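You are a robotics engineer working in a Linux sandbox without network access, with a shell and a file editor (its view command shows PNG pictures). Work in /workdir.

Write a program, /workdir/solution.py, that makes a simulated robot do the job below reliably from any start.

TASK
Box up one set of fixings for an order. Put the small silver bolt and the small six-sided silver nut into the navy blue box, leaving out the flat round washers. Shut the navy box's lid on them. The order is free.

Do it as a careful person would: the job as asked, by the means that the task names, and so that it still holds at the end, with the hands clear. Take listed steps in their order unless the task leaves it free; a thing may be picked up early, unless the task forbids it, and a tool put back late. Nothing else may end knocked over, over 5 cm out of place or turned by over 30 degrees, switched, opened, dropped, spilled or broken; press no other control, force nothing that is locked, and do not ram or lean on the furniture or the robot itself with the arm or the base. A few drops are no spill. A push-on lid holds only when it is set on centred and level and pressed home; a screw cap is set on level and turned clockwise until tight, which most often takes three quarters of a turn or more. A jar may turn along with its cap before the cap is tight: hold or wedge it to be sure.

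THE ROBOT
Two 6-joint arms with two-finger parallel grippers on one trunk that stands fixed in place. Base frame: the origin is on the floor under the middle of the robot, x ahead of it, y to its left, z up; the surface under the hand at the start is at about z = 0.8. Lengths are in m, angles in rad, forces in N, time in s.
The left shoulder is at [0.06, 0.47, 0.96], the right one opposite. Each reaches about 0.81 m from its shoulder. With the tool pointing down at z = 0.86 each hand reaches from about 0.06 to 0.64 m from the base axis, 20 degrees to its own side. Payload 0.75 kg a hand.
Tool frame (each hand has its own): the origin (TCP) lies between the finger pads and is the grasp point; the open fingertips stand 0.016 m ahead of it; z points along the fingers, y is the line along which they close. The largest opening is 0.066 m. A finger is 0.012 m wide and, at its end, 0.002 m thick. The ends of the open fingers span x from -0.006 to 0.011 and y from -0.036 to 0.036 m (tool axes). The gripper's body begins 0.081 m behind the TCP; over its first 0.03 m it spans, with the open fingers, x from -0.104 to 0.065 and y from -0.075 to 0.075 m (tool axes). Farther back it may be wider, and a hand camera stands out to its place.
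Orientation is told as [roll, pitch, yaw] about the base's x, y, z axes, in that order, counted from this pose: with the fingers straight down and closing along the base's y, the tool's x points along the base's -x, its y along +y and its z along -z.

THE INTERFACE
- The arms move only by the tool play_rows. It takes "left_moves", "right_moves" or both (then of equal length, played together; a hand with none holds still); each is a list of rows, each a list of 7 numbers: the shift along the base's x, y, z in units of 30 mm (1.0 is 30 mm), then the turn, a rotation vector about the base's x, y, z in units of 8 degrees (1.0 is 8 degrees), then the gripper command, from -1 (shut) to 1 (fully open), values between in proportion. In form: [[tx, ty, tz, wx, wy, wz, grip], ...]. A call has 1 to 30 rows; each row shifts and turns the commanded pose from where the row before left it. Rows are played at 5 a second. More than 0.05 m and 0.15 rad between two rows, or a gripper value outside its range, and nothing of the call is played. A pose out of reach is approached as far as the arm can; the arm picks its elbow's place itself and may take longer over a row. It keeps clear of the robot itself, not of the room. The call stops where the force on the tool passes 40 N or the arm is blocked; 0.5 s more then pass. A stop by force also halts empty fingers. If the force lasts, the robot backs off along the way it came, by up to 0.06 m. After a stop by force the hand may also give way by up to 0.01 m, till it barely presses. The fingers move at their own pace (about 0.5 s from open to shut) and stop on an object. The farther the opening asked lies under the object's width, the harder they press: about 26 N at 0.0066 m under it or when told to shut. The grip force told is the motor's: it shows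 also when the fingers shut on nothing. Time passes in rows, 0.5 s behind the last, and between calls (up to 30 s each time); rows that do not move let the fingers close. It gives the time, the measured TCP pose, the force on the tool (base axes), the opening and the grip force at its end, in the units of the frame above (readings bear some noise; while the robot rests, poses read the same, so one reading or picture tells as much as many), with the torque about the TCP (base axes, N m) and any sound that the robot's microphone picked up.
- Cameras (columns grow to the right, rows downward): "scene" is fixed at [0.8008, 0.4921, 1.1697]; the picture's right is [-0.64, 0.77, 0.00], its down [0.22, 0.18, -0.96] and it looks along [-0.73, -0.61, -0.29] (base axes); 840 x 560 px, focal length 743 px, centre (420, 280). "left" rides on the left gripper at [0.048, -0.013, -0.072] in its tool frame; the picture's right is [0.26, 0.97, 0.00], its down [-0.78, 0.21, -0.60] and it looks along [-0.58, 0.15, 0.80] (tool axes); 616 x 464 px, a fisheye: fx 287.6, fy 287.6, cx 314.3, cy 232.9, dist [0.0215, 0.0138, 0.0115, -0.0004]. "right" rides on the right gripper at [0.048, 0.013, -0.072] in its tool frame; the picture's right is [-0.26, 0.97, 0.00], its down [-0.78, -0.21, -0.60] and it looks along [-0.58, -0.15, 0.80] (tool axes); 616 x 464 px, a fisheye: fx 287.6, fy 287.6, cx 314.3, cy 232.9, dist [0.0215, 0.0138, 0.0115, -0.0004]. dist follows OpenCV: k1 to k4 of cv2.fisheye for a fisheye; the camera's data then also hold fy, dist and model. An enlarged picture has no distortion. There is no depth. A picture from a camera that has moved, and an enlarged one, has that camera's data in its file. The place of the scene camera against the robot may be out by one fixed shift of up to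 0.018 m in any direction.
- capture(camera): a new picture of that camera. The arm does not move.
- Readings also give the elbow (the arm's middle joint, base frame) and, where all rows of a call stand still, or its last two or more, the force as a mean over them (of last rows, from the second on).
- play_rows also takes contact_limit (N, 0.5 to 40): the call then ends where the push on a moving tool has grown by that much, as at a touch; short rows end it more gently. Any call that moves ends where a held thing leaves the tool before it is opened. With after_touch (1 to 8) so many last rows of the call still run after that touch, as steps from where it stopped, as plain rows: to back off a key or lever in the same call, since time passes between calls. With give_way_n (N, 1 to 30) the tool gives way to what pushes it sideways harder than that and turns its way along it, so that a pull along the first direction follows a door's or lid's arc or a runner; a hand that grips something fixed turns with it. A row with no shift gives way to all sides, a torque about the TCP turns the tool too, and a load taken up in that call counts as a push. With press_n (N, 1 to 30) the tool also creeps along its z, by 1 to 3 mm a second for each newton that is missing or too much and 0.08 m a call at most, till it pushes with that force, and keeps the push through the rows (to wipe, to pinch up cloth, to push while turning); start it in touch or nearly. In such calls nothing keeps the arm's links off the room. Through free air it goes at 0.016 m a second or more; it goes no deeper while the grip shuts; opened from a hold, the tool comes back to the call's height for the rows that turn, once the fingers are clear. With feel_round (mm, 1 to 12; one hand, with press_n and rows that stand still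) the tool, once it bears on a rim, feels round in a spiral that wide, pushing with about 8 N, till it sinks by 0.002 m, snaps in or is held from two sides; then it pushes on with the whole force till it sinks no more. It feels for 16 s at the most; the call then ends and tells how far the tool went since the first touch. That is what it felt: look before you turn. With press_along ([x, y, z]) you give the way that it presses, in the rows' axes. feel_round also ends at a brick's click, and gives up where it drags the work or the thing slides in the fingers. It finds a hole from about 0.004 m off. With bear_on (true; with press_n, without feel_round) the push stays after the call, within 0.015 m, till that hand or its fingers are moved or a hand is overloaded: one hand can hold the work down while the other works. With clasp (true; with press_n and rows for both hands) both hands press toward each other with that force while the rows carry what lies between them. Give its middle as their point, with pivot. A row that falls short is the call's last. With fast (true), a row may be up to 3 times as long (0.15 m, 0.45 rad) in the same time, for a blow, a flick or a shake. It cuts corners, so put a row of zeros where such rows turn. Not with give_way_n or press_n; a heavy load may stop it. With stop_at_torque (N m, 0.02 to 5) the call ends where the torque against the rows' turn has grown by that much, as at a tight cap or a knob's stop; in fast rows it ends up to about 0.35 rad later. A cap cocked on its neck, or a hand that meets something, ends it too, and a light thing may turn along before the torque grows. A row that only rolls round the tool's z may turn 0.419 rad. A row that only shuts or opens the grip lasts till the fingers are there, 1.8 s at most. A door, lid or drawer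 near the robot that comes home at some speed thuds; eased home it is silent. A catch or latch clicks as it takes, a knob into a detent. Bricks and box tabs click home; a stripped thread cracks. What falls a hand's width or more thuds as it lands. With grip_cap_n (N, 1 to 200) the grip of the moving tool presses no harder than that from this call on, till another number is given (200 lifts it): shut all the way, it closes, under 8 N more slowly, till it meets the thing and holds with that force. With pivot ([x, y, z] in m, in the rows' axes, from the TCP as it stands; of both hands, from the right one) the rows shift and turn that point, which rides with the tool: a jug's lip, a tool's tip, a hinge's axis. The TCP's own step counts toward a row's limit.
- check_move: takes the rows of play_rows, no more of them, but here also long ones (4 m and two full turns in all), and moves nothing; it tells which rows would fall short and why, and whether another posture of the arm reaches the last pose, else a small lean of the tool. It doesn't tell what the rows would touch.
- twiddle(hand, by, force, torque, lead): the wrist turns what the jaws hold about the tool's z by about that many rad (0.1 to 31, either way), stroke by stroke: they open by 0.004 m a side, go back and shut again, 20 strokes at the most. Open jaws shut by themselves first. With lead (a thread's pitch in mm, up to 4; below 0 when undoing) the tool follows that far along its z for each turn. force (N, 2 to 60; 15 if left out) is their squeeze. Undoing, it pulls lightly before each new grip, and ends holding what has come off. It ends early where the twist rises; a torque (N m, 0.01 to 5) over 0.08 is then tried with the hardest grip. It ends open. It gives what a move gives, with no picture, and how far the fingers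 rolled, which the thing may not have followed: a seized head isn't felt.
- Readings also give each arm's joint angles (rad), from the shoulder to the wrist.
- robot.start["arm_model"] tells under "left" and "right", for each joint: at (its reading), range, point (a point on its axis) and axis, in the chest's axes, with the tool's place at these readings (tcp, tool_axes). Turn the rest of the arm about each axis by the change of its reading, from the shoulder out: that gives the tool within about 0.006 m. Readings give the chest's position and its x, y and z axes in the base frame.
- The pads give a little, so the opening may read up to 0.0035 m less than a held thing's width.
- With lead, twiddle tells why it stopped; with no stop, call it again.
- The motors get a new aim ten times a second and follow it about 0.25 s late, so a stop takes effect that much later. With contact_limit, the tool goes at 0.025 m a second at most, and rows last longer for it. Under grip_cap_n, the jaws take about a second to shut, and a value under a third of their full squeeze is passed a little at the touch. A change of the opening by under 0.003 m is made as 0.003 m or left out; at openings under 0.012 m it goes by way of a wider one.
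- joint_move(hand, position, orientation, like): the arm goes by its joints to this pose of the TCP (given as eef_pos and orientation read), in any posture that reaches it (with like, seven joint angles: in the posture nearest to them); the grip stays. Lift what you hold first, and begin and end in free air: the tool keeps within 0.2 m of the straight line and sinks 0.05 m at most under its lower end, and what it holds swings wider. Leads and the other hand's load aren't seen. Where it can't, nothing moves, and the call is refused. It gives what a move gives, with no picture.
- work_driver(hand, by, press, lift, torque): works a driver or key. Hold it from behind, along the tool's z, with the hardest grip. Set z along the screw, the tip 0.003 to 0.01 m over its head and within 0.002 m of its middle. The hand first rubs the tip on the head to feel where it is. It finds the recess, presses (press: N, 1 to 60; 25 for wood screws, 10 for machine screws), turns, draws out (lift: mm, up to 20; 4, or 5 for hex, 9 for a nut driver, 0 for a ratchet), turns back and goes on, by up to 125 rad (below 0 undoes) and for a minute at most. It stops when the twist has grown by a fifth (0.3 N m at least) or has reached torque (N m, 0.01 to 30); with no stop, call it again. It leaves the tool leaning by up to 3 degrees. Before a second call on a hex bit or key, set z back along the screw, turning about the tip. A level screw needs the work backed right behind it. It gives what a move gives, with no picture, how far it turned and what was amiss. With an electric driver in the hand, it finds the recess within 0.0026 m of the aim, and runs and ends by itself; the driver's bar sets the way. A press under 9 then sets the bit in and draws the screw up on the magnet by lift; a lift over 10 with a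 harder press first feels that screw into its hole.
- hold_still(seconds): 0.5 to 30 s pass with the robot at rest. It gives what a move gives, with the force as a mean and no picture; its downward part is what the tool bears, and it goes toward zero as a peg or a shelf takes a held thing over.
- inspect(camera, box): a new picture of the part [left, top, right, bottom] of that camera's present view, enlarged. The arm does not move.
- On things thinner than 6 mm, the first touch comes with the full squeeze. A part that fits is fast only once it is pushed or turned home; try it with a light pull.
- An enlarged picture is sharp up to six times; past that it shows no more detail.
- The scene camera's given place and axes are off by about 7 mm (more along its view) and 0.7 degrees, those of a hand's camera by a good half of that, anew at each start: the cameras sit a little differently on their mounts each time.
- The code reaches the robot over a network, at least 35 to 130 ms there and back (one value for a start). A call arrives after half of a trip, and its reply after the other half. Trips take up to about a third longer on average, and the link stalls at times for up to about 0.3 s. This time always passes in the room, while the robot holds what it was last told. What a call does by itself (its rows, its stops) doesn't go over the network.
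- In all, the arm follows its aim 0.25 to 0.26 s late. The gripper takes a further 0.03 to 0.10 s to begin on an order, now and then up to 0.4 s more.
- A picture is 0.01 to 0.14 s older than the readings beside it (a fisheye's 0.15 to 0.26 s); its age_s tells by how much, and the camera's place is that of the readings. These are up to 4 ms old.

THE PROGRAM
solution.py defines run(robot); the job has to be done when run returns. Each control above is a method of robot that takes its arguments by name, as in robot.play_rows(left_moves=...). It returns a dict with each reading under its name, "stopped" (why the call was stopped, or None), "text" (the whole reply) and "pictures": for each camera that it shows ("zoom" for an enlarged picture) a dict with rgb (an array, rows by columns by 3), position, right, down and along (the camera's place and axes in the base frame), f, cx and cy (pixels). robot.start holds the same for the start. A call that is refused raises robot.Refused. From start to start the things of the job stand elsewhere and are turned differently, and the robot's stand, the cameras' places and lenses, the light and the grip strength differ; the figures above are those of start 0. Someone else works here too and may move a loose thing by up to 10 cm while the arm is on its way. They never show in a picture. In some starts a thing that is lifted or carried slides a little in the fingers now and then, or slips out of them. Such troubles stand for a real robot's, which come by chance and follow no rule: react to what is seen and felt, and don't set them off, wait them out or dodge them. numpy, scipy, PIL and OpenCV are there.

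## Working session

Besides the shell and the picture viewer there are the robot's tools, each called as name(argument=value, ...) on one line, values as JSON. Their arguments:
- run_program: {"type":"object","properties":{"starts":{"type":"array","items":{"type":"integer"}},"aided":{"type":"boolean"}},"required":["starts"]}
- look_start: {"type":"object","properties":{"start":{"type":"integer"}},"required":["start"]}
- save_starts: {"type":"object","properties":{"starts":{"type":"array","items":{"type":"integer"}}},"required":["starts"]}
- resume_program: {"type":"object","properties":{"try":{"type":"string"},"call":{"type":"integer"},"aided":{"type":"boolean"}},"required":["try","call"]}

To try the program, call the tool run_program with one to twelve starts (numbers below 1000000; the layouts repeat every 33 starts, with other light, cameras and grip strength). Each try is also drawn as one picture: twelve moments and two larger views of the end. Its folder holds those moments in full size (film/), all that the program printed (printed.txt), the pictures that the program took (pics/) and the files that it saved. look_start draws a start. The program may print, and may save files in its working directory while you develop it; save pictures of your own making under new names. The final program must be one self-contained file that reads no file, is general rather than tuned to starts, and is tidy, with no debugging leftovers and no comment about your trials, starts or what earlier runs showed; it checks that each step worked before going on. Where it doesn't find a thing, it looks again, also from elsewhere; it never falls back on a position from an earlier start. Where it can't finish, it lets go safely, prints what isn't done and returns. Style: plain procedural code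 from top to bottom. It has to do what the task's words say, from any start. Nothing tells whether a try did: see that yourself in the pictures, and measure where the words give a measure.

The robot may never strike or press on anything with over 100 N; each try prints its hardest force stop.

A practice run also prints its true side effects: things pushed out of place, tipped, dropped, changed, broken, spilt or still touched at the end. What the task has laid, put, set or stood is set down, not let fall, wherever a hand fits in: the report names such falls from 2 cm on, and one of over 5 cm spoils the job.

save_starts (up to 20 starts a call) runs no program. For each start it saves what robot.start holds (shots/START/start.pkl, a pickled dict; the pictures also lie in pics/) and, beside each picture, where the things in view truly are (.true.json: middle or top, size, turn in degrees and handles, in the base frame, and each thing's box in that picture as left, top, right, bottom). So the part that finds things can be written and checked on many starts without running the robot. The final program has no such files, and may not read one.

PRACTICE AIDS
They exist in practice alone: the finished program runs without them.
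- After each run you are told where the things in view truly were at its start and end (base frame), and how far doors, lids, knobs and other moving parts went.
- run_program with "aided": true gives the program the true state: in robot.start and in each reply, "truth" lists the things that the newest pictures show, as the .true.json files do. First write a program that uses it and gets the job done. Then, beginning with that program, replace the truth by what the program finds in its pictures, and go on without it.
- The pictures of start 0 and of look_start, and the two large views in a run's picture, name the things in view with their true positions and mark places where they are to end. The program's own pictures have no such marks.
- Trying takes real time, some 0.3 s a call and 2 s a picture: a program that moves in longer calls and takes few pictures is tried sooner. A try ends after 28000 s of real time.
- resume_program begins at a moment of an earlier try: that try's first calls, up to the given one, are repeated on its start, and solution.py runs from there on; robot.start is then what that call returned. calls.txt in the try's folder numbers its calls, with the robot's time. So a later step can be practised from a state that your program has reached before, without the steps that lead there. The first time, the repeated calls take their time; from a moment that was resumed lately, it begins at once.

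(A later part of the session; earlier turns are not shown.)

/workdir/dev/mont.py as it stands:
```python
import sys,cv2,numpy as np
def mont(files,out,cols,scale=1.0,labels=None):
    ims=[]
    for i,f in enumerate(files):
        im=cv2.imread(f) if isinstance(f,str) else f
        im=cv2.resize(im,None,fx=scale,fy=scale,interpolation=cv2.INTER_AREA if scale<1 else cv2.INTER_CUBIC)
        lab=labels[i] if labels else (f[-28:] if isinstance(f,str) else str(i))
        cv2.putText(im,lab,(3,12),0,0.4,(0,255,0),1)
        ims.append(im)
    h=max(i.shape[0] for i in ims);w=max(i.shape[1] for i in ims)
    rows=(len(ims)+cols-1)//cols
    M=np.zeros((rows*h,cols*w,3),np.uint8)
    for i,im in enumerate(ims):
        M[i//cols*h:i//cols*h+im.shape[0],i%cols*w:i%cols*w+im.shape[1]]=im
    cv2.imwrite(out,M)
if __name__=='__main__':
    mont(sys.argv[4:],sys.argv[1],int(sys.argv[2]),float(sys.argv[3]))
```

View /tmp/a.png

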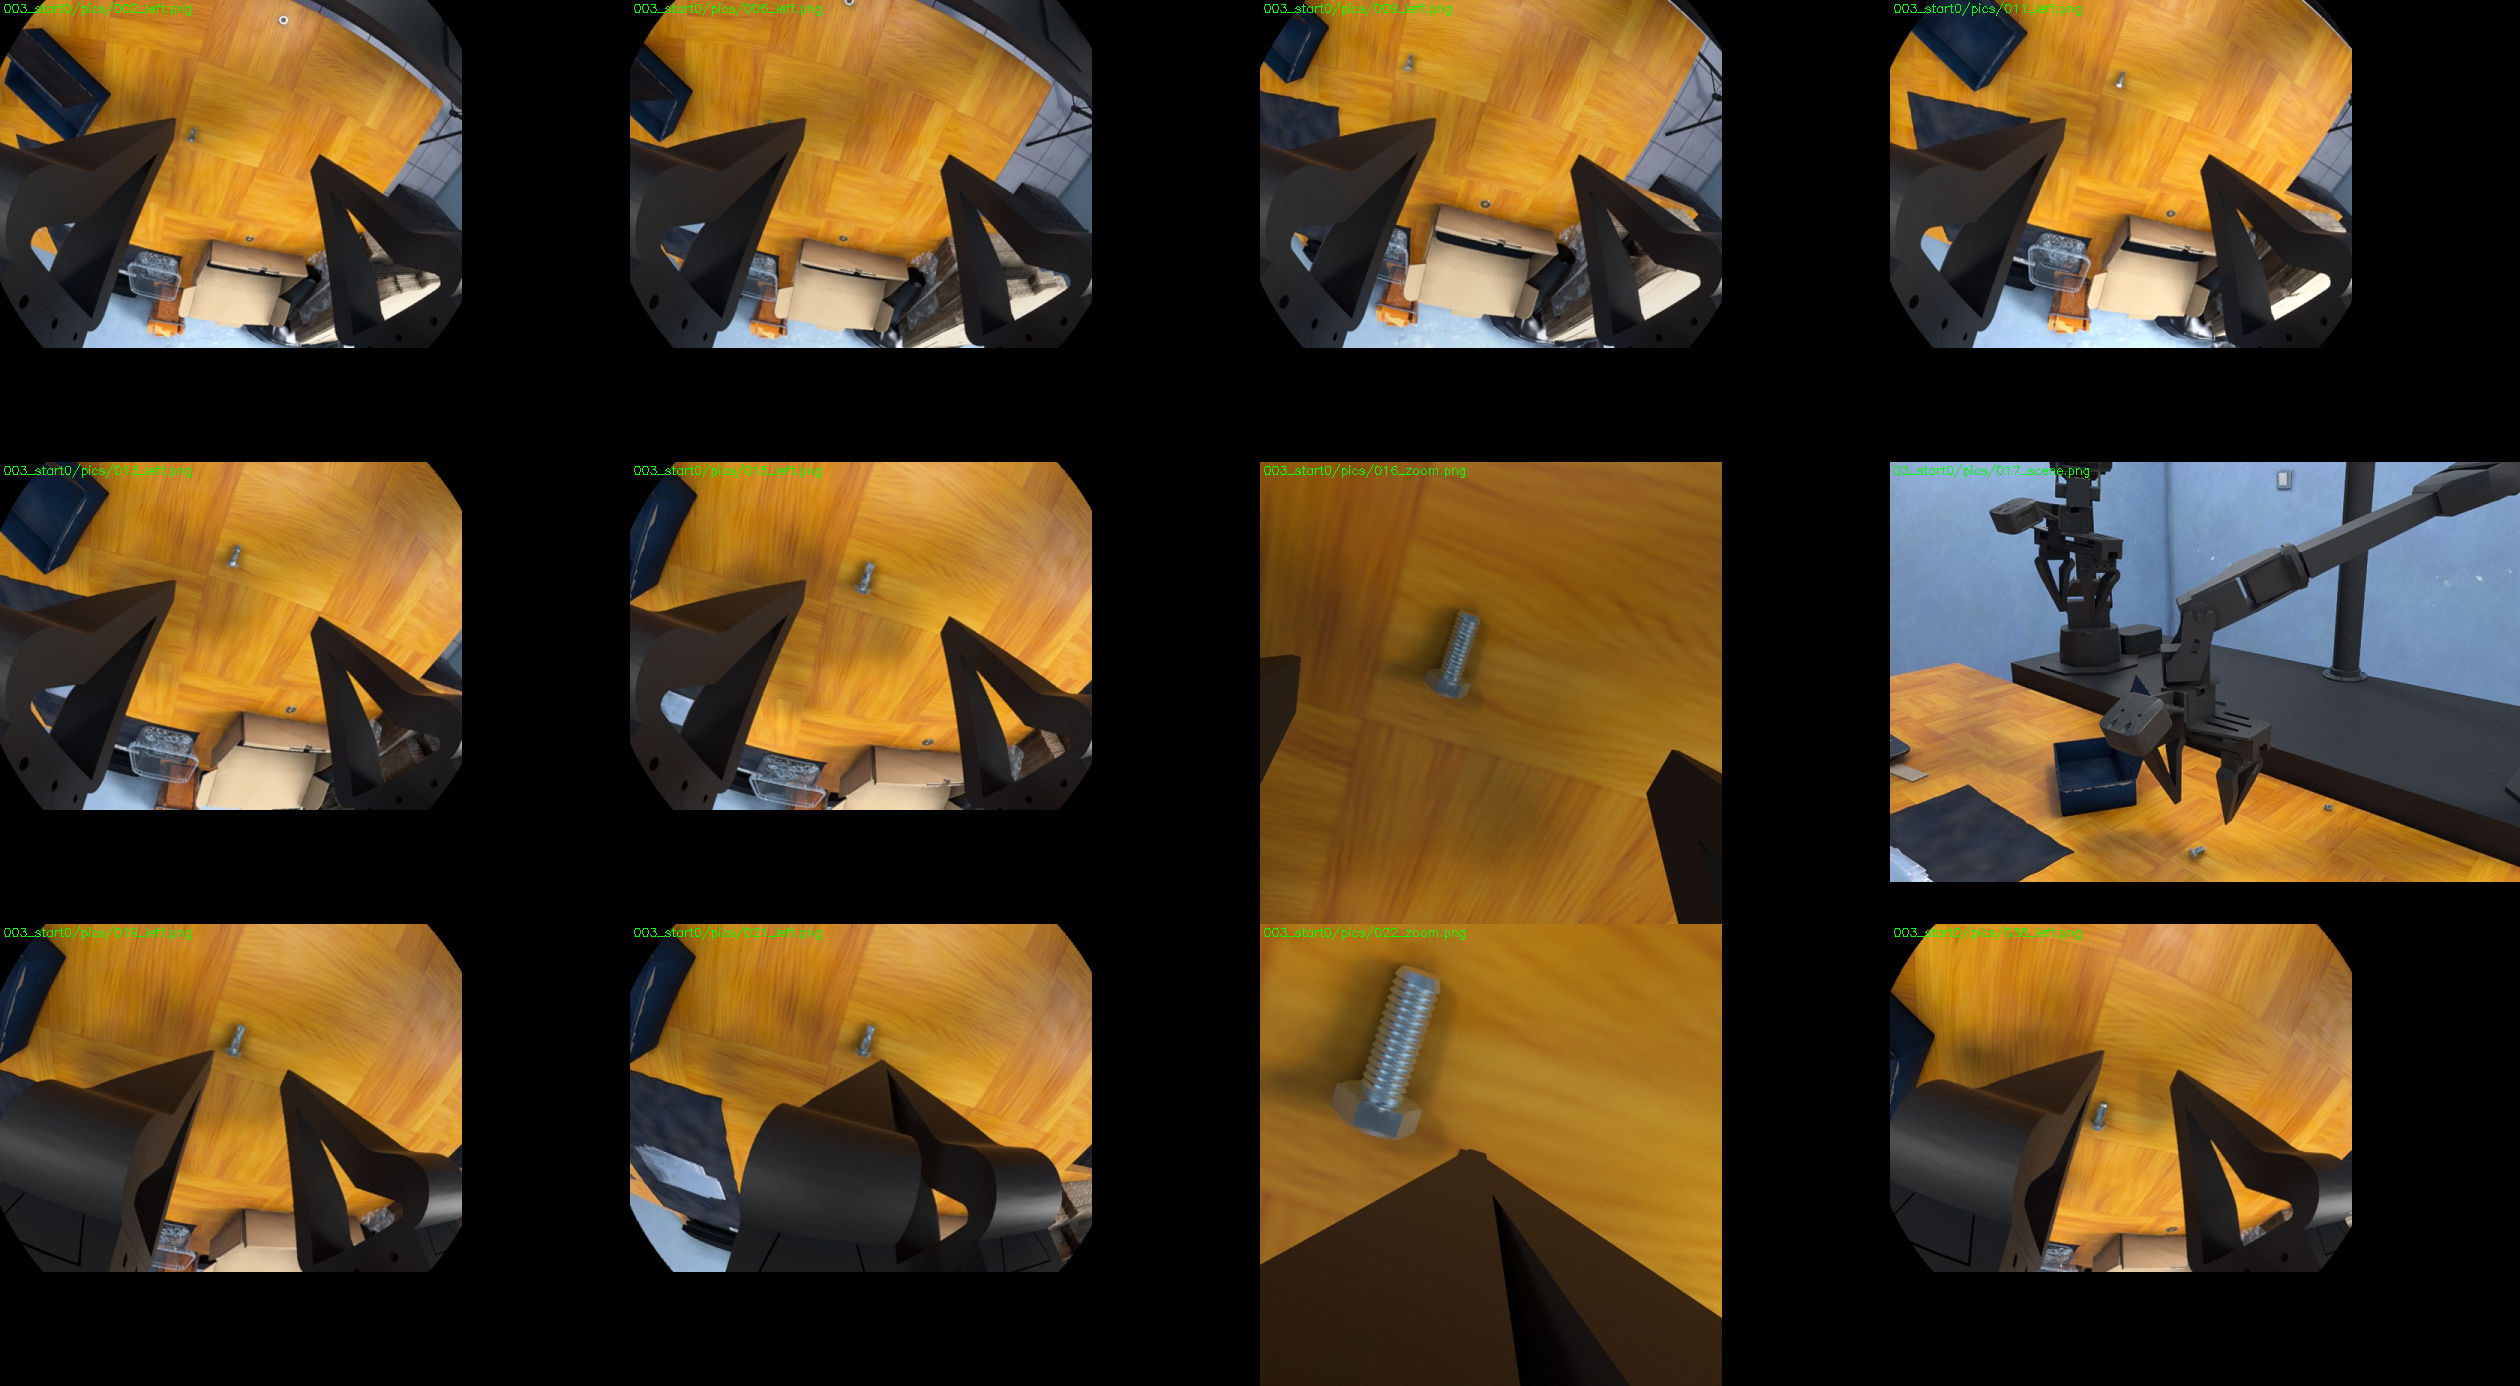

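```bash
cd /workdir; cat > dev/lib.py <<'E'
import numpy as np, cv2, pickle, json
from scipy.spatial.transform import Rotation as Rot
from scipy.optimize import least_squares
def camR(p): return np.stack([p['right'],p['down'],p['along']],1)
def orth(R):
    u,_,v=np.linalg.svd(R); return u@v
def proj(p,X):
    X=np.asarray(X,float)
    if p.get('model')=='fisheye':
        r=np.hypot(X[...,0],X[...,1]); t=np.arctan2(r,X[...,2]); k=p['dist']
        td=t*(1+k[0]*t**2+k[1]*t**4+k[2]*t**6+k[3]*t**8); s=td/np.maximum(r,1e-9)
    else: s=1/np.maximum(X[...,2],1e-6)
    return np.stack([p['cx']+p['f']*X[...,0]*s,p['cy']+p.get('fy',p['f'])*X[...,1]*s],-1)
def rays(p,uv):
    uv=np.asarray(uv,float)
    x=(uv[...,0]-p['cx'])/p['f']; y=(uv[...,1]-p['cy'])/p.get('fy',p['f'])
    if p.get('model')=='fisheye':
        td=np.maximum(np.hypot(x,y),1e-9); t=np.linspace(0,1.6,1000);k=p['dist']
        t=np.interp(td,t*(1+k[0]*t**2+k[1]*t**4+k[2]*t**6+k[3]*t**8),t)
        return np.stack([x/td*np.sin(t),y/td*np.sin(t),np.cos(t)],-1)
    v=np.stack([x,y,np.ones_like(x)],-1); return v/np.linalg.norm(v,axis=-1,keepdims=True)
def hit(p,R,C,uv,z=0.8):
    d=rays(p,uv)@R.T; return C+d*((z-C[2])/d[...,2])[...,None]
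def ortho(p,R,C,x0,x1,y0,y1,res,z=0.8,img=None):
    X,Y=np.meshgrid(np.arange(x0,x1,res),np.arange(y0,y1,res),indexing='ij')
    P=np.stack([X,Y,np.full_like(X,z)],-1)
    uv=proj(p,(P-C)@R).astype(np.float32)
    return cv2.remap(p['rgb'] if img is None else img,uv[...,0],uv[...,1],cv2.INTER_LINEAR),uv,P
def truth(s):
    T={}
    for c in ['scene','left','right']:
        for t in json.load(open(f'/workdir/shots/{s}/pics/000_{c}.true.json'))['things']:
            if 'centre' in t: T[t['name']]=t
    return T
def shot(s): return pickle.load(open(f'/workdir/shots/{s}/start.pkl','rb'))
E
cat > dev/ba1.py <<'E'
import sys; sys.path.insert(0,'dev')
from lib import *
log=pickle.load(open('runs/003_start0/log.pkl','rb'))
V=[]
for tag,r in log:
    if 't' in r: last=r
    if 'left' in r['pictures']: V.append((r['pictures']['left'],last))
F=[]
sift=cv2.SIFT_create(3000,contrastThreshold=0.01)
for p,r in V:
    R=orth(camR(p));C=p['position']
    o,uv,P=ortho(p,R,C,0.18,0.62,-0.15,0.5,0.0008)
    hsv=cv2.cvtColor(o,cv2.COLOR_RGB2HSV)
    m=((hsv[...,0]<30)&(hsv[...,1]>110)&(hsv[...,2]>90)).astype(np.uint8)
    m=cv2.erode(m,np.ones((15,15)))
    k,d=sift.detectAndCompute(o[...,1],m)
    q=np.array([a.pt for a in k]); W=np.c_[0.18+q[:,1]*0.0008,-0.15+q[:,0]*0.0008,np.full(len(q),0.8)]
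    F.append((W,proj(p,(W-C)@R),d))
M=[]
bf=cv2.BFMatcher()
for i in range(len(V)):
    for j in range(i):
        if i-j>3 and j not in(0,4,5,6):continue
        mm=[a for a,b in bf.knnMatch(F[i][2],F[j][2],k=2) if a.distance<0.8*b.distance]
        a=np.array([x.queryIdx for x in mm]);b=np.array([x.trainIdx for x in mm])
        if len(a)<10: continue
        H,inl=cv2.findHomography(F[i][0][a,:2]*1000,F[j][0][b,:2]*1000,cv2.RANSAC,1.2)
        inl=inl.ravel()>0
        if inl.sum()>15: M.append((i,j,F[i][1][a[inl]][::max(1,inl.sum()//80)],F[j][1][b[inl]][::max(1,inl.sum()//80)]))
print([(i,j,len(a)) for i,j,a,b in M][:20])
def pose(x,i):
    p,r=V[i]; E=Rot.from_rotvec(x[i*6:i*6+3]).as_matrix()
    T=np.array(r['left_eef_pos'])
    return E@orth(camR(p)),T+E@(p['position']-T)+x[i*6+3:i*6+6]
def res(x):
    out=[]; PS=[pose(x,i) for i in range(len(V))]
    for i,j,a,b in M:
        W=hit(V[i][0],*PS[i],a); R,C=PS[j]
        out.append((proj(V[j][0],(W-C)@R)-b).ravel())
    for uv,W in [((356.3,33),(0.223,0.201,0.803)),((265,150),(0.4,0.14,0.804)),((327.5,275),(0.593,0.297,0.801))]:
        out.append((hit(V[0][0],*PS[0],np.array(uv),W[2])-W)[:2]*100)
    return np.concatenate(out)
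s=least_squares(res,np.zeros(6*len(V)),x_scale=0.01,max_nfev=20)
print(np.std(s.fun),s.fun[-6:]*10)
for i,(p,r) in enumerate(V): print(i,r['left_eef_pos'],np.round(np.degrees(s.x[i*6:i*6+3]),2),np.round(s.x[i*6+3:i*6+6]*1000,1))
E
time python3 dev/ba1.py
python3 - <<'E'
import sys; sys.path.insert(0,'/workdir/dev')
from lib import *
D=np.diag([-1.,1,-1])
for s in range(10):
    d=shot(s)
    for h in ['left','right']:
        p=d['pictures'][h]; R=Rot.from_euler('xyz',d[h+'_orientation']).as_matrix()@D
        print(s,h,np.round(R.T@(p['position']-d[h+'_eef_pos']),4),np.round(R.T@p['along'],3),np.round(R.T@p['right'],3),p['f'],p['cx'],p['cy'],p['dist'],p['rgb'].shape)
E
```

```text
[(1, 0, 97), (2, 0, 133), (2, 1, 89), (3, 0, 38), (3, 1, 66), (3, 2, 103), (4, 0, 85), (4, 1, 114), (4, 2, 98), (4, 3, 135), (5, 0, 33), (5, 2, 62), (5, 3, 111), (5, 4, 84), (6, 0, 20), (6, 3, 51), (6, 4, 110), (6, 5, 95), (7, 0, 17), (7, 4, 88)]
0.5992653717429606 [-0.61527317  0.56967623  1.23551545 -0.3906271  -0.62207245 -0.17856723]
0 [0.3095, 0.1735, 1.1013] [0.19 1.19 3.47] [ 0.2 -1.4 -3.8]
1 [0.3099, 0.1723, 1.003] [0.29 1.32 3.59] [ 0.8 -2.7 -2.8]
2 [0.3086, 0.2465, 0.9956] [0.27 1.25 3.51] [ 0.5 -5.2 -4.3]
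3 [0.394, 0.2499, 1.0025] [0.2  1.24 3.53] [-1.4 -3.5 -4.5]
4 [0.3983, 0.1439, 1.0027] [0.22 1.34 3.53] [ 0.3 -0.4 -3.9]
5 [0.3991, 0.1431, 0.9247] [0.24 1.39 3.53] [ 0.4 -3.5 -2.8]
6 [0.3994, 0.1433, 0.8667] [0.26 1.4  3.59] [ 0.5 -3.7 -3.1]
7 [0.3994, 0.1433, 0.8656] [0.2  1.32 3.56] [ 0.6 -4.  -4.4]
8 [0.3994, 0.1434, 0.8655] [0.19 1.31 3.57] [ 0.6 -4.  -4.4]
9 [0.3494, 0.145, 0.8494] [0.31 1.19 3.6 ] [ 1.7 -4.5 -4.3]
10 [0.3512, 0.1424, 0.8449] [0.32 1.35 3.62] [ 0.3 -3.8 -4.3]
11 [0.3513, 0.1419, 0.8422] [0.21 1.27 3.61] [ 0.7 -4.2 -4. ]
12 [0.3508, 0.1423, 0.8401] [0.23 1.26 3.6 ] [ 0.5 -4.4 -4. ]
13 [0.3501, 0.1428, 0.8369] [0.2  1.29 3.64] [ 0.7 -4.5 -4.4]
14 [0.3499, 0.1424, 0.8341] [0.26 1.3  3.67] [ 0.6 -4.3 -4.2]
15 [0.3498, 0.1424, 0.8302] [0.25 1.29 3.62] [ 0.6 -4.4 -4.3]
16 [0.3499, 0.1422, 0.8277] [0.27 1.31 3.64] [ 0.8 -4.3 -4.4]
17 [0.35, 0.1421, 0.8246] [0.26 1.27 3.61] [ 0.6 -4.4 -4.7]
18 [0.3495, 0.1427, 0.8216] [0.25 1.29 3.66] [ 0.7 -4.5 -4.5]
19 [0.3494, 0.143, 0.8177] [0.28 1.31 3.66] [ 0.7 -4.3 -4.5]
20 [0.35, 0.1422, 0.8153] [0.23 1.31 3.69] [ 0.6 -4.3 -4.4]
21 [0.3501, 0.1421, 0.8152] [0.22 1.3  3.67] [ 0.6 -4.3 -4.3]
22 [0.3502, 0.1418, 0.8151] [0.21 1.3  3.68] [ 0.6 -4.2 -4.4]
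23 [0.3453, 0.1468, 0.8478] [0.22 1.14 3.7 ] [ 0.6 -4.  -5.6]
24 [0.3456, 0.1461, 0.8489] [0.33 1.17 3.63] [ 0.5 -4.  -4.6]
0 left [ 0.0476 -0.013  -0.0717] [-0.579  0.154  0.801] [ 0.257  0.967 -0.   ] 287.6 314.3 232.9 [ 0.0215  0.0138  0.0115 -0.0004] (464, 616, 3)
0 right [ 0.0478  0.0129 -0.0719] [-0.579 -0.151  0.801] [-0.255  0.967 -0.002] 287.6 314.3 232.9 [ 0.0215  0.0138  0.0115 -0.0004] (464, 616, 3)
1 left [ 0.0479 -0.0129 -0.0724] [-0.576  0.153  0.803] [0.257 0.966 0.   ] 287.6 314.3 232.9 [ 0.0215  0.0138  0.0115 -0.0004] (464, 616, 3)
1 right [ 0.048   0.013  -0.0728] [-0.575 -0.153  0.803] [-0.256  0.967  0.   ] 287.6 314.3 232.9 [ 0.0215  0.0138  0.0115 -0.0004] (464, 616, 3)
2 left [ 0.0477 -0.013  -0.0719] [-0.577  0.154  0.802] [ 0.257  0.967 -0.001] 287.6 314.3 232.9 [ 0.0215  0.0138  0.0115 -0.0004] (464, 616, 3)
2 right [ 0.0481  0.0132 -0.0728] [-0.576 -0.153  0.803] [-0.255  0.967  0.001] 287.6 314.3 232.9 [ 0.0215  0.0138  0.0115 -0.0004] (464, 616, 3)
3 left [ 0.0477 -0.013  -0.0719] [-0.578  0.152  0.801] [ 0.254  0.967 -0.   ] 287.6 314.3 232.9 [ 0.0215  0.0138  0.0115 -0.0004] (464, 616, 3)
3 right [ 0.0483  0.0127 -0.0729] [-0.577 -0.153  0.802] [-0.256  0.967 -0.   ] 287.6 314.3 232.9 [ 0.0215  0.0138  0.0115 -0.0004] (464, 616, 3)
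4 left [ 0.0476 -0.013  -0.072 ] [-0.576  0.153  0.803] [ 0.256  0.967 -0.001] 287.6 314.3 232.9 [ 0.0215  0.0138  0.0115 -0.0004] (464, 616, 3)
4 right [ 0.0483  0.0126 -0.0728] [-0.576 -0.151  0.804] [-0.256  0.967 -0.001] 287.6 314.3 232.9 [ 0.0215  0.0138  0.0115 -0.0004] (464, 616, 3)
5 left [ 0.0478 -0.0128 -0.072 ] [-0.577  0.15   0.803] [0.254 0.967 0.001] 287.6 314.3 232.9 [ 0.0215  0.0138  0.0115 -0.0004] (464, 616, 3)
5 right [ 0.0486  0.0131 -0.0725] [-0.576 -0.154  0.802] [-0.257  0.966  0.001] 287.6 314.3 232.9 [ 0.0215  0.0138  0.0115 -0.0004] (464, 616, 3)
6 left [ 0.0478 -0.0131 -0.0718] [-0.576  0.153  0.803] [ 0.256  0.967 -0.001] 287.6 314.3 232.9 [ 0.0215  0.0138  0.0115 -0.0004] (464, 616, 3)
6 right [ 0.0482  0.0125 -0.0726] [-0.577 -0.151  0.803] [-0.254  0.967 -0.   ] 287.6 314.3 232.9 [ 0.0215  0.0138  0.0115 -0.0004] (464, 616, 3)
7 left [ 0.0476 -0.0129 -0.0717] [-0.577  0.153  0.802] [0.257 0.966 0.001] 287.6 314.3 232.9 [ 0.0215  0.0138  0.0115 -0.0004] (464, 616, 3)
7 right [ 0.0483  0.013  -0.0725] [-0.577 -0.153  0.802] [-0.255  0.967  0.001] 287.6 314.3 232.9 [ 0.0215  0.0138  0.0115 -0.0004] (464, 616, 3)
8 left [ 0.0477 -0.0129 -0.0719] [-0.577  0.154  0.802] [ 0.256  0.967 -0.001] 287.6 314.3 232.9 [ 0.0215  0.0138  0.0115 -0.0004] (464, 616, 3)
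8 right [ 0.0483  0.013  -0.0726] [-0.576 -0.153  0.803] [-0.257  0.966 -0.   ] 287.6 314.3 232.9 [ 0.0215  0.0138  0.0115 -0.0004] (464, 616, 3)
9 left [ 0.0476 -0.0129 -0.072 ] [-0.577  0.152  0.802] [0.257 0.966 0.001] 287.6 314.3 232.9 [ 0.0215  0.0138  0.0115 -0.0004] (464, 616, 3)
9 right [ 0.0484  0.013  -0.0729] [-0.577 -0.154  0.802] [-0.257  0.967  0.001] 287.6 314.3 232.9 [ 0.0215  0.0138  0.0115 -0.0004] (464, 616, 3)
real	0m23.434s
user	0m27.629s
sys	0m0.780s
```

```bash
cd /workdir; cat > solution.py <<'E'
import numpy as np, pickle
from scipy.spatial.transform import Rotation as Rot
D=np.diag([-1.,1,-1])
def run(robot):
    log=[]
    H='right'
    def tr(r): return {t['name']:t for t in r['truth'] if 'centre' in t}
    def rec(tag,r):
        log.append((tag,r)); T=tr(r)
        if 't' in r: print(tag,r[H+'_eef_pos'],r[H+'_orientation'],r[H+'_wrist_force'],r['stopped'],T.get('navy box lid',{}).get('now'),[T.get('navy box',{}).get(k) for k in('centre','yaw','tilt')],[l for l in r['text'].split('\n') if 'sound' in l or 'heard' in l])
        return r
    r=rec('start',robot.start)
    T=tr(r)
    cmd=np.array(r[H+'_eef_pos']); cy=0
    def mv(p,g=-1,yaw=None,step=0.03,**k):
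        nonlocal cmd,cy
        d=np.array(p)-cmd
        dy=0 if yaw is None else yaw-cy
        cy+=dy
        n=max(1,int(np.ceil(np.linalg.norm(d)/step)),int(np.ceil(abs(dy)/8)))
        rows=[list(d/n/0.03)+[0,0,dy/8/n,g]]*n
        cmd=np.array(p,float)
        return rec('mv %s'%np.round(p,4),robot.play_rows(**{H+'_moves':rows},**k))
    def cap(c='scene'):
        rec('cap',robot.capture(camera=c))
    b=T['navy box']; a=np.radians(b['yaw']); v=np.array([-np.sin(a),np.cos(a),0]); piv=np.array(T['navy box lid']['pivot'])
    bx=np.array(b['box']);lx=np.array(T['navy box lid']['box'])
    box=[int(x) for x in [min(bx[0],lx[0])-20,min(bx[1],lx[1])-20,max(bx[2],lx[2])+20,max(bx[3],lx[3])+20]]
    rec('z',robot.inspect(camera='scene',box=box))
    def pt(ang,rad=0.072):
        t=np.radians(ang); return piv-v*rad*np.cos(t)+[0,0,rad*np.sin(t)+0.016]
    p0=piv+v*0.07+[0,0,0.072+0.016]
    robot.play_rows(left_moves=[[0,1,0,0,0,0,1]]*6)
    mv(p0+[0,0,0.07],yaw=b['yaw']-90)
    mv(p0);cap()
    for ang in [115,105,95,85,75,65,55,45,35,25,15,10,5,0,-4,-8]:
        mv(pt(ang),step=0.008)
        if ang in(85,45,15,-8): rec('z',robot.inspect(camera='scene',box=box))
    mv(cmd+[0,0,0.1]);rec('z',robot.inspect(camera='scene',box=box));cap(H)
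    rec('hold',robot.hold_still(seconds=5))
    pickle.dump(log,open('log.pkl','wb'))
E
```

```text
(no output)
```

run_program(starts=[12], aided=true)

```text
start 12: the program crashed; ended at 0 s after 0 calls; force stops 0; side effects: none; picture: runs/004_start12/film.png
truly, at the start (base frame, m): bolt middle [0.4, 0.14, 0.804], turned -90.0 degrees; navy box top [0.374, -0.091, 0.803], turned 70.0 degrees; nut middle [0.414, 0.062, 0.802], turned -72.0 degrees; navy box lid middle [0.315, -0.07, 0.882], turned to 110.0 degrees (shut 0.0, open 150.0); navy box middle [0.374, -0.091, 0.818], turned 70.0 degrees; cardboard offcut middle [0.525, -0.3, 0.801], turned -80.0 degrees; cardboard offcut middle [0.586, -0.302, 0.801], turned 15.0 degrees
truly, at the end (base frame, m): bolt middle [0.4, 0.14, 0.804], turned -90.0 degrees; navy box top [0.374, -0.091, 0.803], turned 70.0 degrees; nut middle [0.414, 0.062, 0.802], turned -72.0 degrees; navy box lid middle [0.315, -0.07, 0.882], turned to 110.0 degrees (shut 0.0, open 150.0); navy box middle [0.374, -0.091, 0.818], turned 70.0 degrees; cardboard offcut middle [0.525, -0.3, 0.801], turned -80.0 degrees; cardboard offcut middle [0.586, -0.302, 0.801], turned 15.0 degrees
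truly, parts that move: navy box lid turns from 0 (shut) to 150 (open) degrees: 110 at the start, 110 to 110 on the way, 110 at the end
start [0.3045, -0.1813, 1.1229] [-0.007, 0.007, 0.0] [0.2, -0.2, -0.3] None 110.0 [[0.374, -0.091, 0.818], 70.0, 0] []
Traceback (most recent call last):
  File "solution.py", line 27, in run
    bx=np.array(b['box']);lx=np.array(T['navy box lid']['box'])
                ~^^^^^^^
KeyError: 'box'
```

```bash
cd /workdir; python3 - <<'E'
s=open('solution.py').read()
s=s.replace("    bx=np.array(b['box']);lx=np.array(T['navy box lid']['box'])\n","    p=r['pictures']['scene']; q=np.array(b['centre'])+[0,0,0.04]-p['position']; u=p['cx']+p['f']*(q@p['right'])/(q@p['along']); w=p['cy']+p['f']*(q@p['down'])/(q@p['along']); bx=lx=[u-100,w-100,u+100,w+100]\n")
open('solution.py','w').write(s)
E
```

```text
(no output)
```

run_program(starts=[12], aided=true)

```text
start 12: the program ran to its end; ended at 30 s after 29 calls; force stops 0; side effects: none; picture: runs/005_start12/film.png
truly, at the start (base frame, m): bolt middle [0.4, 0.14, 0.804], turned -90.0 degrees; navy box top [0.374, -0.091, 0.803], turned 70.0 degrees; nut middle [0.414, 0.062, 0.802], turned -72.0 degrees; navy box lid middle [0.315, -0.07, 0.882], turned to 110.0 degrees (shut 0.0, open 150.0); navy box middle [0.374, -0.091, 0.818], turned 70.0 degrees; cardboard offcut middle [0.525, -0.3, 0.801], turned -80.0 degrees; cardboard offcut middle [0.586, -0.302, 0.801], turned 15.0 degrees
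truly, at the end (base frame, m): bolt middle [0.4, 0.14, 0.804], turned -90.0 degrees; navy box top [0.375, -0.092, 0.803], turned 70.0 degrees; nut middle [0.414, 0.062, 0.802], turned -72.0 degrees; navy box lid middle [0.377, -0.093, 0.837], turned to -0.0 degrees (shut 0.0, open 150.0); navy box middle [0.375, -0.092, 0.818], turned 70.0 degrees; cardboard offcut middle [0.525, -0.3, 0.801], turned -80.0 degrees; small zip bag middle [0.642, -0.083, 0.81], its own corners [[0.617, -0.132, 0.81], [0.676, -0.126, 0.811], [0.667, -0.036, 0.81], [0.608, -0.042, 0.809]], 100% lying open; small zip bag middle [0.642, -0.076, 0.807], its own corners [[0.615, -0.124, 0.807], [0.675, -0.12, 0.808], [0.669, -0.031, 0.808], [0.609, -0.035, 0.807]], 100% lying open; small zip bag middle [0.642, -0.069, 0.805], its own corners [[0.609, -0.114, 0.805], [0.669, -0.118, 0.806], [0.675, -0.028, 0.805], [0.615, -0.024, 0.805]], 100% lying open; small zip bag middle [0.642, -0.063, 0.804], its own corners [[0.616, -0.112, 0.803], [0.676, -0.107, 0.803], [0.668, -0.017, 0.804], [0.609, -0.022, 0.804]], 100% lying open; small zip bag middle [0.642, -0.056, 0.802], its own corners [[0.612, -0.103, 0.802], [0.672, -0.103, 0.802], [0.672, -0.013, 0.803], [0.612, -0.013, 0.803]], 100% lying open; uppermost zip bag middle [0.655, -0.069, 0.814], its own corners [[0.629, -0.118, 0.816], [0.689, -0.113, 0.816], [0.681, -0.023, 0.812], [0.621, -0.029, 0.812]], 100% lying open; small zip bag middle [0.655, -0.082, 0.804], its own corners [[0.63, -0.132, 0.803], [0.69, -0.125, 0.804], [0.68, -0.036, 0.804], [0.62, -0.043, 0.804]], 100% lying open; small zip bag middle [0.655, -0.076, 0.803], its own corners [[0.632, -0.126, 0.802], [0.691, -0.118, 0.803], [0.678, -0.029, 0.803], [0.619, -0.037,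 0.803]], 100% lying open; small zip bag middle [0.655, -0.05, 0.811], its own corners [[0.626, -0.097, 0.812], [0.686, -0.095, 0.813], [0.684, -0.005, 0.809], [0.624, -0.007, 0.809]], 100% lying open; small zip bag middle [0.655, -0.043, 0.808], its own corners [[0.623, -0.088, 0.808], [0.683, -0.091, 0.808], [0.687, -0.001, 0.807], [0.627, 0.002, 0.807]], 100% lying open
truly, parts that move: navy box lid turns from 0 (shut) to 150 (open) degrees: 110 at the start, -0 to 110 on the way, -0 at the end; second blank lid flap A turns from 90 (shut) to 0 (open) degrees: 0 at the start, 0 to 0 on the way, 0 at the end; third blank lid flap A turns from 90 (shut) to 0 (open) degrees: 0 at the start, 0 to 0 on the way, 0 at the end; top blank lid flap A turns from 90 (shut) to 0 (open) degrees: 3 at the start, 3 to 3 on the way, 3 at the end; box front wall turns from 90 (shut) to 0 (open) degrees: 90 at the start, 90 to 90 on the way, 90 at the end; box inner wall turns from 180 (shut) to 0 (open) degrees: 180 at the start, 180 to 180 on the way, 180 at the end; second blank short tuck flap A turns from 90 (shut) to 0 (open) degrees: -0 at the start, -0 to -0 on the way, -0 at the end; top blank short tuck flap A turns from 90 (shut) to 0 (open) degrees: 2.5 at the start, 2.5 to 2.5 on the way, 2.5 at the end
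-10.7, -16.0, -1.6] None 101.2 [[0.376, -0.091, 0.818], 70.0, 0] []
mv [ 0.3135 -0.0686  0.9225] [0.31, -0.0721, 0.9232] [-0.005, -0.001, -0.349] [-9.5, -15.4, -2.0] None 94.2 [[0.376, -0.091, 0.818], 70.0, 0] []
mv [ 0.3251 -0.0729  0.9247] [0.3205, -0.0758, 0.9269] [-0.005, -0.001, -0.349] [-12.1, -16.7, -4.5] None 88.2 [[0.376, -0.091, 0.818], 70.0, 0] []
mv [ 0.3369 -0.0771  0.9247] [0.3326, -0.0797, 0.9266] [-0.005, -0.001, -0.349] [-12.9, -16.6, -3.0] None 80.9 [[0.376, -0.091, 0.818], 70.0, 0] []
mv [ 0.3485 -0.0814  0.9225] [0.3441, -0.0845, 0.9237] [-0.007, -0.002, -0.349] [-12.3, -16.1, -2.5] None 73.4 [[0.376, -0.091, 0.818], 70.0, 0] []
mv [ 0.3596 -0.0854  0.9183] [0.3543, -0.0891, 0.9199] [-0.011, 0.0, -0.349] [-11.5, -15.1, -2.2] None 65.1 [[0.376, -0.091, 0.818], 70.0, 0] []
mv [ 0.3698 -0.0891  0.912 ] [0.3649, -0.0931, 0.9142] [-0.012, 0.0, -0.349] [-13.1, -15.1, -0.6] None 55.4 [[0.376, -0.091, 0.818], 70.0, 0] []
mv [ 0.3788 -0.0924  0.9039] [0.3739, -0.0968, 0.9064] [-0.009, 0.0, -0.349] [-9.8, -12.0, -0.2] None 45.8 [[0.376, -0.091, 0.818], 70.0, 0] []
mv [ 0.3864 -0.0952  0.8943] [0.3812, -0.0994, 0.8958] [-0.011, 0.0, -0.349] [-12.6, -13.7, 0.0] None 35.6 [[0.376, -0.091, 0.818], 70.0, 0] []
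mv [ 0.3923 -0.0973  0.8834] [0.3872, -0.1, 0.8864] [-0.005, -0.002, -0.349] [-6.3, -7.4, 3.5] None 27.0 [[0.376, -0.091, 0.818], 70.0, 0] []
mv [ 0.3964 -0.0988  0.8716] [0.3929, -0.1006, 0.8755] [-0.002, -0.004, -0.349] [-2.2, -2.0, 4.0] None 17.4 [[0.376, -0.091, 0.818], 70.0, 0] []
mv [ 0.3976 -0.0993  0.8655] [0.3944, -0.0997, 0.8703] [0.0, -0.004, -0.349] [-1.7, 0.1, 4.6] None 13.3 [[0.376, -0.091, 0.818], 70.0, 0] []
mv [ 0.3984 -0.0995  0.8593] [0.3963, -0.1, 0.8655] [0.003, -0.005, -0.349] [2.8, 4.0, 6.8] None 9.4 [[0.376, -0.091, 0.818], 70.0, 0] []
mv [ 0.3987 -0.0996  0.853 ] [0.3959, -0.1004, 0.8589] [0.003, -0.005, -0.349] [2.4, 4.0, 5.7] None 4.2 [[0.376, -0.091, 0.818], 70.0, 0] []
mv [ 0.3985 -0.0996  0.848 ] [0.3957, -0.1006, 0.8539] [0.003, -0.005, -0.349] [3.4, 3.4, 6.0] None 0.4 [[0.376, -0.091, 0.818], 70.0, 0] ['heard: thud']
mv [ 0.398  -0.0994  0.843 ] [0.3963, -0.1, 0.8533] [0.009, -0.007, -0.349] [2.8, 4.1, 12.5] None -0.0 [[0.376, -0.09, 0.818], 70.0, 0] []
mv [ 0.398  -0.0994  0.943 ] [0.3931, -0.1047, 0.9234] [-0.044, 0.014, -0.349] [-1.6, -0.4, -9.3] None -0.0 [[0.375, -0.092, 0.818], 70.0, 0] []
hold [0.393, -0.1045, 0.9242] [-0.044, 0.014, -0.349] [-3.0, -1.7, -8.8] None -0.0 [[0.375, -0.092, 0.818], 70.0, 0] []
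```

```bash
cd /workdir; head -5 runs/005_start12/printed.txt | cut -c1-200; python3 dev/mont.py /tmp/a.png 3 0.65 runs/005_start12/pics/*zoom.png
```

```text
start [0.3045, -0.1813, 1.1229] [-0.007, 0.007, 0.0] [0.2, -0.2, -0.3] None 110.0 [[0.374, -0.091, 0.818], 70.0, 0] []
mv [ 0.2652 -0.0511  0.995 ] [0.264, -0.0567, 0.9955] [-0.014, 0.0, -0.346] [-6.6, -14.9, -3.3] None 110.0 [[0.374, -0.091, 0.818], 70.0, 0] []
mv [ 0.2652 -0.0511  0.925 ] [0.2641, -0.0526, 0.9308] [0.004, -0.003, -0.349] [1.0, 2.8, 5.9] None 110.0 [[0.374, -0.091, 0.818], 70.0, 0] []
mv [ 0.3024 -0.0646  0.9183] [0.2979, -0.0689, 0.9192] [-0.012, 0.0, -0.349] [-10.7, -16.0, -1.6] None 101.2 [[0.376, -0.091, 0.818], 70.0, 0] []
mv [ 0.3135 -0.0686  0.9225] [0.31, -0.0721, 0.9232] [-0.005, -0.001, -0.349] [-9.5, -15.4, -2.0] None 94.2 [[0.376, -0.091, 0.818], 70.0, 0] []
```

View /tmp/a.png

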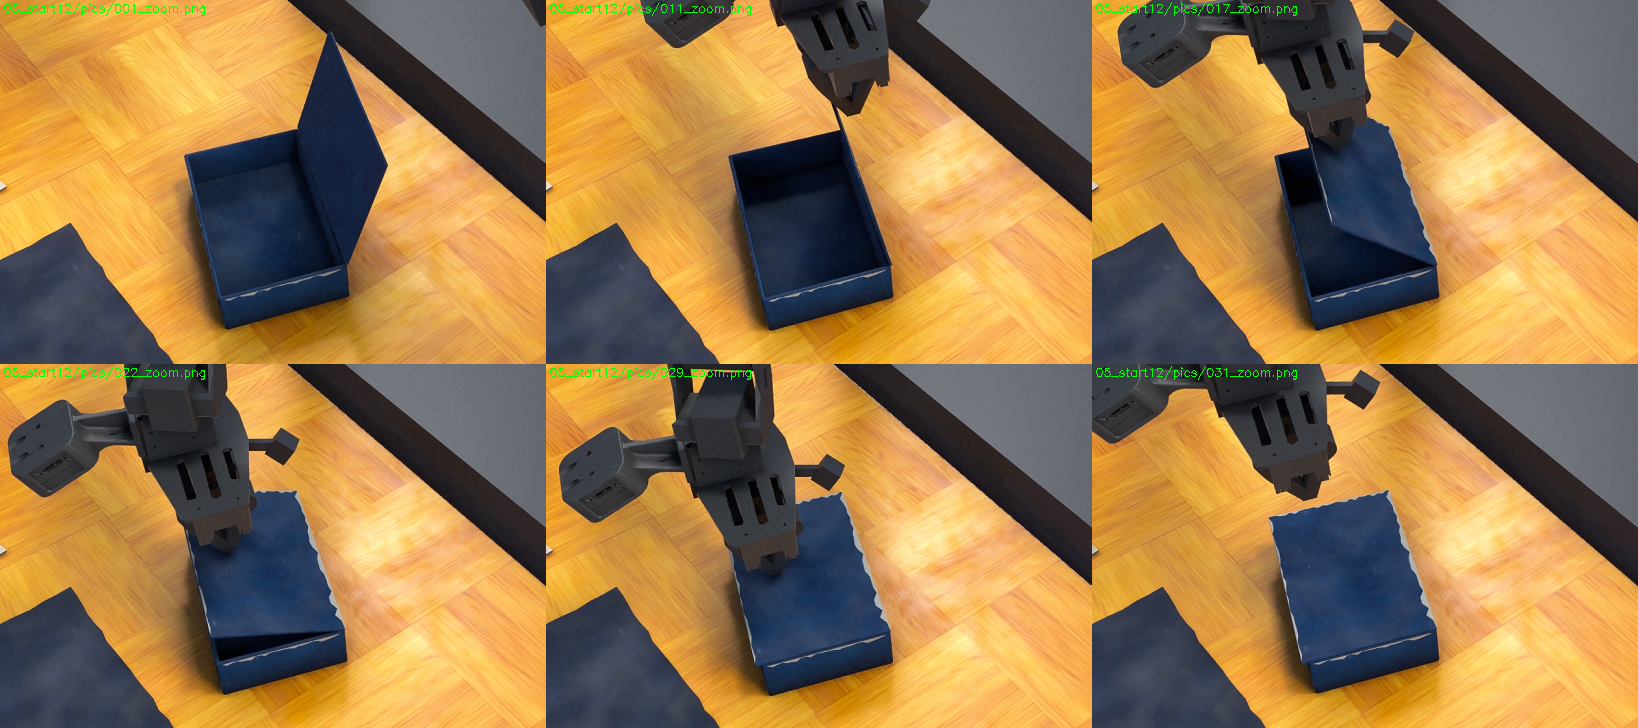

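```bash
cd /workdir; cat > solution.py <<'E'
import numpy as np, pickle
from scipy.spatial.transform import Rotation as Rot
def run(robot):
    log=[]
    r=robot.start
    cmd={h:np.array(r[h+'_eef_pos']) for h in('left','right')}; cy={'left':0,'right':0}
    log.append(('start',None,r))
    def mv(H,p,g=1,yaw=None,step=0.03,**k):
        d=np.array(p)-cmd[H]
        dy=0 if yaw is None else yaw-cy[H]
        cy[H]+=dy
        n=max(1,int(np.ceil(np.linalg.norm(d)/step)),int(np.ceil(abs(dy)/8)))
        rows=[list(d/n/0.03)+[0,0,dy/8/n,g]]*n
        cmd[H]=np.array(p,float)
        r=robot.play_rows(**{H+'_moves':rows},**k); log.append(('mv',(H,cmd[H].copy(),cy[H]),r))
        if r['stopped']: print(p,r['stopped'])
        return r
    def cap(c): log.append(('cap',c,robot.capture(camera=c)))
    def zoom(P,half):
        p=robot.start['pictures']['scene']; q=np.array(P)-p['position']; z=q@p['along']
        u=p['cx']+p['f']*(q@p['right'])/z; w=p['cy']+p['f']*(q@p['down'])/z; h=half*p['f']/z
        log.append(('zoom','scene',robot.inspect(camera='scene',box=[int(u-h),max(0,int(w-h)),int(u+h),int(w+h)])))
    mv('left',[0.45,0.25,1.15]); mv('left',[0.45,0.47,1.15])
    mv('right',[0.28,0.0,1.03],step=0.04)
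    for yaw,g in [(0,1),(90,1),(90,-0.7),(45,-0.7),(135,-0.7),(180,-0.7)]:
        mv('right',[0.28,0.0,1.03],g,yaw); zoom([0.28,0,1.10],0.115)
        if yaw in(0,180): zoom([0.28,0,1.04],0.04)
    mv('right',[0.30,-0.4,1.05],1,0)
    mv('left',[0.40,0.10,1.0])
    for c in [(0.38,0.08,0.95),(0.30,0.22,0.88)]:
        c=np.array(c); mv('left',c)
        for d in [(0,0,0.04),(0.025,-0.025,0),(0.03,0.03,0)]:
            for k in (1,0,-1,0): mv('left',c+k*np.array(d))
    mv('left',[0.4,0.1,1.0])
    print(robot.check_move(left_moves=[[0.25,-0.25,0,0,0,0,1]]*14))
    pickle.dump(log,open('log.pkl','wb'))
E
```

```text
(no output)
```

run_program(starts=[19], aided=true)

```text
start 19: the program ran to its end; ended at 58 s after 47 calls; force stops 0; side effects: none; picture: runs/006_start19/film.png
truly, at the start (base frame, m): bolt middle [0.45, 0.09, 0.804], turned -90.0 degrees; navy box top [0.375, -0.143, 0.803], turned 149.0 degrees; nut middle [0.337, -0.038, 0.802], turned -29.0 degrees; navy box lid middle [0.343, -0.197, 0.882], turned to 110.0 degrees (shut 0.0, open 150.0); navy box middle [0.375, -0.143, 0.818], turned 149.0 degrees; cardboard offcut middle [0.575, -0.35, 0.801], turned -80.0 degrees; cardboard offcut middle [0.635, -0.352, 0.801], turned 15.0 degrees; parcel scale tare button middle [0.569, -0.525, 0.819], slid to -0.0 (shut 0.0, open 0.002); parcel scale middle [0.655, -0.47, 0.809], turned -90.0 degrees
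truly, at the end (base frame, m): bolt middle [0.45, 0.09, 0.804], turned -90.0 degrees; navy box top [0.375, -0.143, 0.803], turned 149.0 degrees; nut middle [0.337, -0.038, 0.802], turned -29.0 degrees; navy box lid middle [0.343, -0.197, 0.882], turned to 110.0 degrees (shut 0.0, open 150.0); navy box middle [0.375, -0.143, 0.818], turned 149.0 degrees; box side wall B middle [0.713, 0.168, 0.826], turned to 88.0 degrees (shut 90.0, open 0.0); box front wall middle [0.669, 0.284, 0.829], turned to 90.0 degrees (shut 90.0, open 0.0); box inner wall middle [0.676, 0.283, 0.83], turned to 180.0 degrees (shut 180.0, open 0.0); cardboard offcut middle [0.575, -0.35, 0.801], turned -80.0 degrees; parcel scale tare button middle [0.569, -0.525, 0.819], slid to -0.0 (shut 0.0, open 0.002); small zip bag middle [0.705, -0.087, 0.806], its own corners [[0.675, -0.133, 0.806], [0.734, -0.134, 0.806], [0.735, -0.044, 0.804], [0.676, -0.043, 0.805]], 100% lying open; black felt pad middle [0.721, 0.281, 0.812], its own corners [[0.687, 0.376, 0.812], [0.678, 0.19, 0.812], [0.755, 0.187, 0.812], [0.764, 0.372, 0.812]], 100% lying open; small zip bag middle [0.692, -0.106, 0.802], its own corners [[0.662, -0.153, 0.802], [0.722, -0.153, 0.802], [0.722, -0.063, 0.803], [0.662, -0.063, 0.803]], 100% lying open; small zip bag middle [0.705, -0.093, 0.808], its own corners [[0.673, -0.138, 0.808], [0.733, -0.141, 0.808], [0.737, -0.051, 0.807], [0.677, -0.048, 0.807]], 100% lying open; small zip bag middle [0.705, -0.1, 0.811], its own corners [[0.676, -0.147, 0.812], [0.736, -0.145, 0.813], [0.734, -0.056, 0.809], [0.674, -0.057, 0.809]], 100% lying open; small zip bag middle [0.692, -0.113, 0.804], its own corners [[0.666, -0.162, 0.803], [0.725, -0.157, 0.803], [0.718, -0.067, 0.804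], [0.659, -0.072, 0.804]], 100% lying open
truly, parts that move: navy box lid turns from 0 (shut) to 150 (open) degrees: 110 at the start, 110 to 110 on the way, 110 at the end; parcel scale tare button slides from 0 (shut) to 2 (open) mm: -0 at the start, -0 to -0 on the way, -0 at the end; second blank lid flap A turns from 90 (shut) to 0 (open) degrees: 0 at the start, 0 to 0 on the way, 0 at the end; top blank lid flap A turns from 90 (shut) to 0 (open) degrees: 3 at the start, 3 to 3 on the way, 3 at the end; third blank lid flap A turns from 90 (shut) to 0 (open) degrees: 0 at the start, 0 to 0 on the way, 0 at the end; top blank short tuck flap A turns from 90 (shut) to 0 (open) degrees: 2.5 at the start, 2.5 to 2.5 on the way, 2.5 at the end; box front wall turns from 90 (shut) to 0 (open) degrees: 90 at the start, 90 to 90 on the way, 90 at the end; box inner wall turns from 180 (shut) to 0 (open) degrees: 180 at the start, 180 to 180 on the way, 180 at the end
0], 'pivot': [0.671, 0.284, 0.803], 'now': 90.0, 'shut_open': [90.0, 0.0]}, {'name': 'box inner wall', 'centre': [0.676, 0.283, 0.83], 'moves': 'turns', 'axis': [0.05, 1.0, 0.0], 'pivot': [0.673, 0.284, 0.856], 'now': 180.0, 'shut_open': [180.0, 0.0]}, {'name': 'cardboard offcut', 'centre': [0.575, -0.35, 0.801], 'size': [0.07, 0.024, 0.003], 'yaw': -80.0, 'tilt': 0, 'foot_top_z': [0.8, 0.803]}, {'name': 'parcel scale tare button', 'centre': [0.569, -0.525, 0.819], 'handles': [[0.569, -0.525, 0.821]], 'moves': 'slides', 'axis': [0.0, 0.0, -1.0], 'now': -0.0, 'shut_open': [0.0, 0.002]}, {'name': 'small zip bag', 'centre': [0.705, -0.087, 0.806], 'corners': [[0.734, -0.134, 0.806], [0.735, -0.044, 0.804], [0.676, -0.043, 0.805], [0.675, -0.133, 0.806]], 'top_z': 0.807, 'own_corners': [[0.675, -0.133, 0.806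], [0.734, -0.134, 0.806], [0.735, -0.044, 0.804], [0.676, -0.043, 0.805]], 'lies_open': 1.0}, {'name': 'black felt pad', 'centre': [0.721, 0.281, 0.812], 'corners': [[0.761, 0.378, 0.812], [0.69, 0.382, 0.812], [0.681, 0.184, 0.812], [0.752, 0.181, 0.812]], 'top_z': 0.812, 'own_corners': [[0.687, 0.376, 0.812], [0.678, 0.19, 0.812], [0.755, 0.187, 0.812], [0.764, 0.372, 0.812]], 'lies_open': 1.0}, {'name': 'small zip bag', 'centre': [0.692, -0.106, 0.802], 'corners': [[0.722, -0.153, 0.802], [0.722, -0.063, 0.803], [0.662, -0.063, 0.803], [0.662, -0.153, 0.802]], 'top_z': 0.804, 'own_corners': [[0.662, -0.153, 0.802], [0.722, -0.153, 0.802], [0.722, -0.063, 0.803], [0.662, -0.063, 0.803]], 'lies_open': 1.0}, {'name': 'small zip bag', 'centre': [0.705, -0.093, 0.808], 'corners': [[0.737, -0.051, 0.807], [0.677, -0.048, 0.807], [0.673, -0.138, 0.808], [0.733, -0.141, 0.808]], 'top_z': 0.809, 'own_corners': [[0.673, -0.138, 0.808], [0.733, -0.141, 0.808], [0.737, -0.051, 0.807], [0.677, -0.048, 0.807]], 'lies_open': 1.0}, {'name': 'small zip bag', 'centre': [0.705, -0.1, 0.811], 'corners': [[0.736, -0.145, 0.813], [0.734, -0.056, 0.809], [0.674, -0.057, 0.809], [0.676, -0.147, 0.812]], 'top_z': 0.813, 'own_corners': [[0.676, -0.147, 0.812], [0.736, -0.145, 0.813], [0.734, -0.056, 0.809], [0.674, -0.057, 0.809]], 'lies_open': 1.0}, {'name': 'small zip bag', 'centre': [0.692, -0.113, 0.804], 'corners': [[0.725, -0.157, 0.803], [0.718, -0.067, 0.804], [0.659, -0.072, 0.804], [0.666, -0.162, 0.803]], 'top_z': 0.804, 'own_corners': [[0.666, -0.162, 0.803], [0.725, -0.157, 0.803], [0.718, -0.067, 0.804], [0.659, -0.072, 0.804]], 'lies_open': 1.0}], 'pictures': {}}
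```

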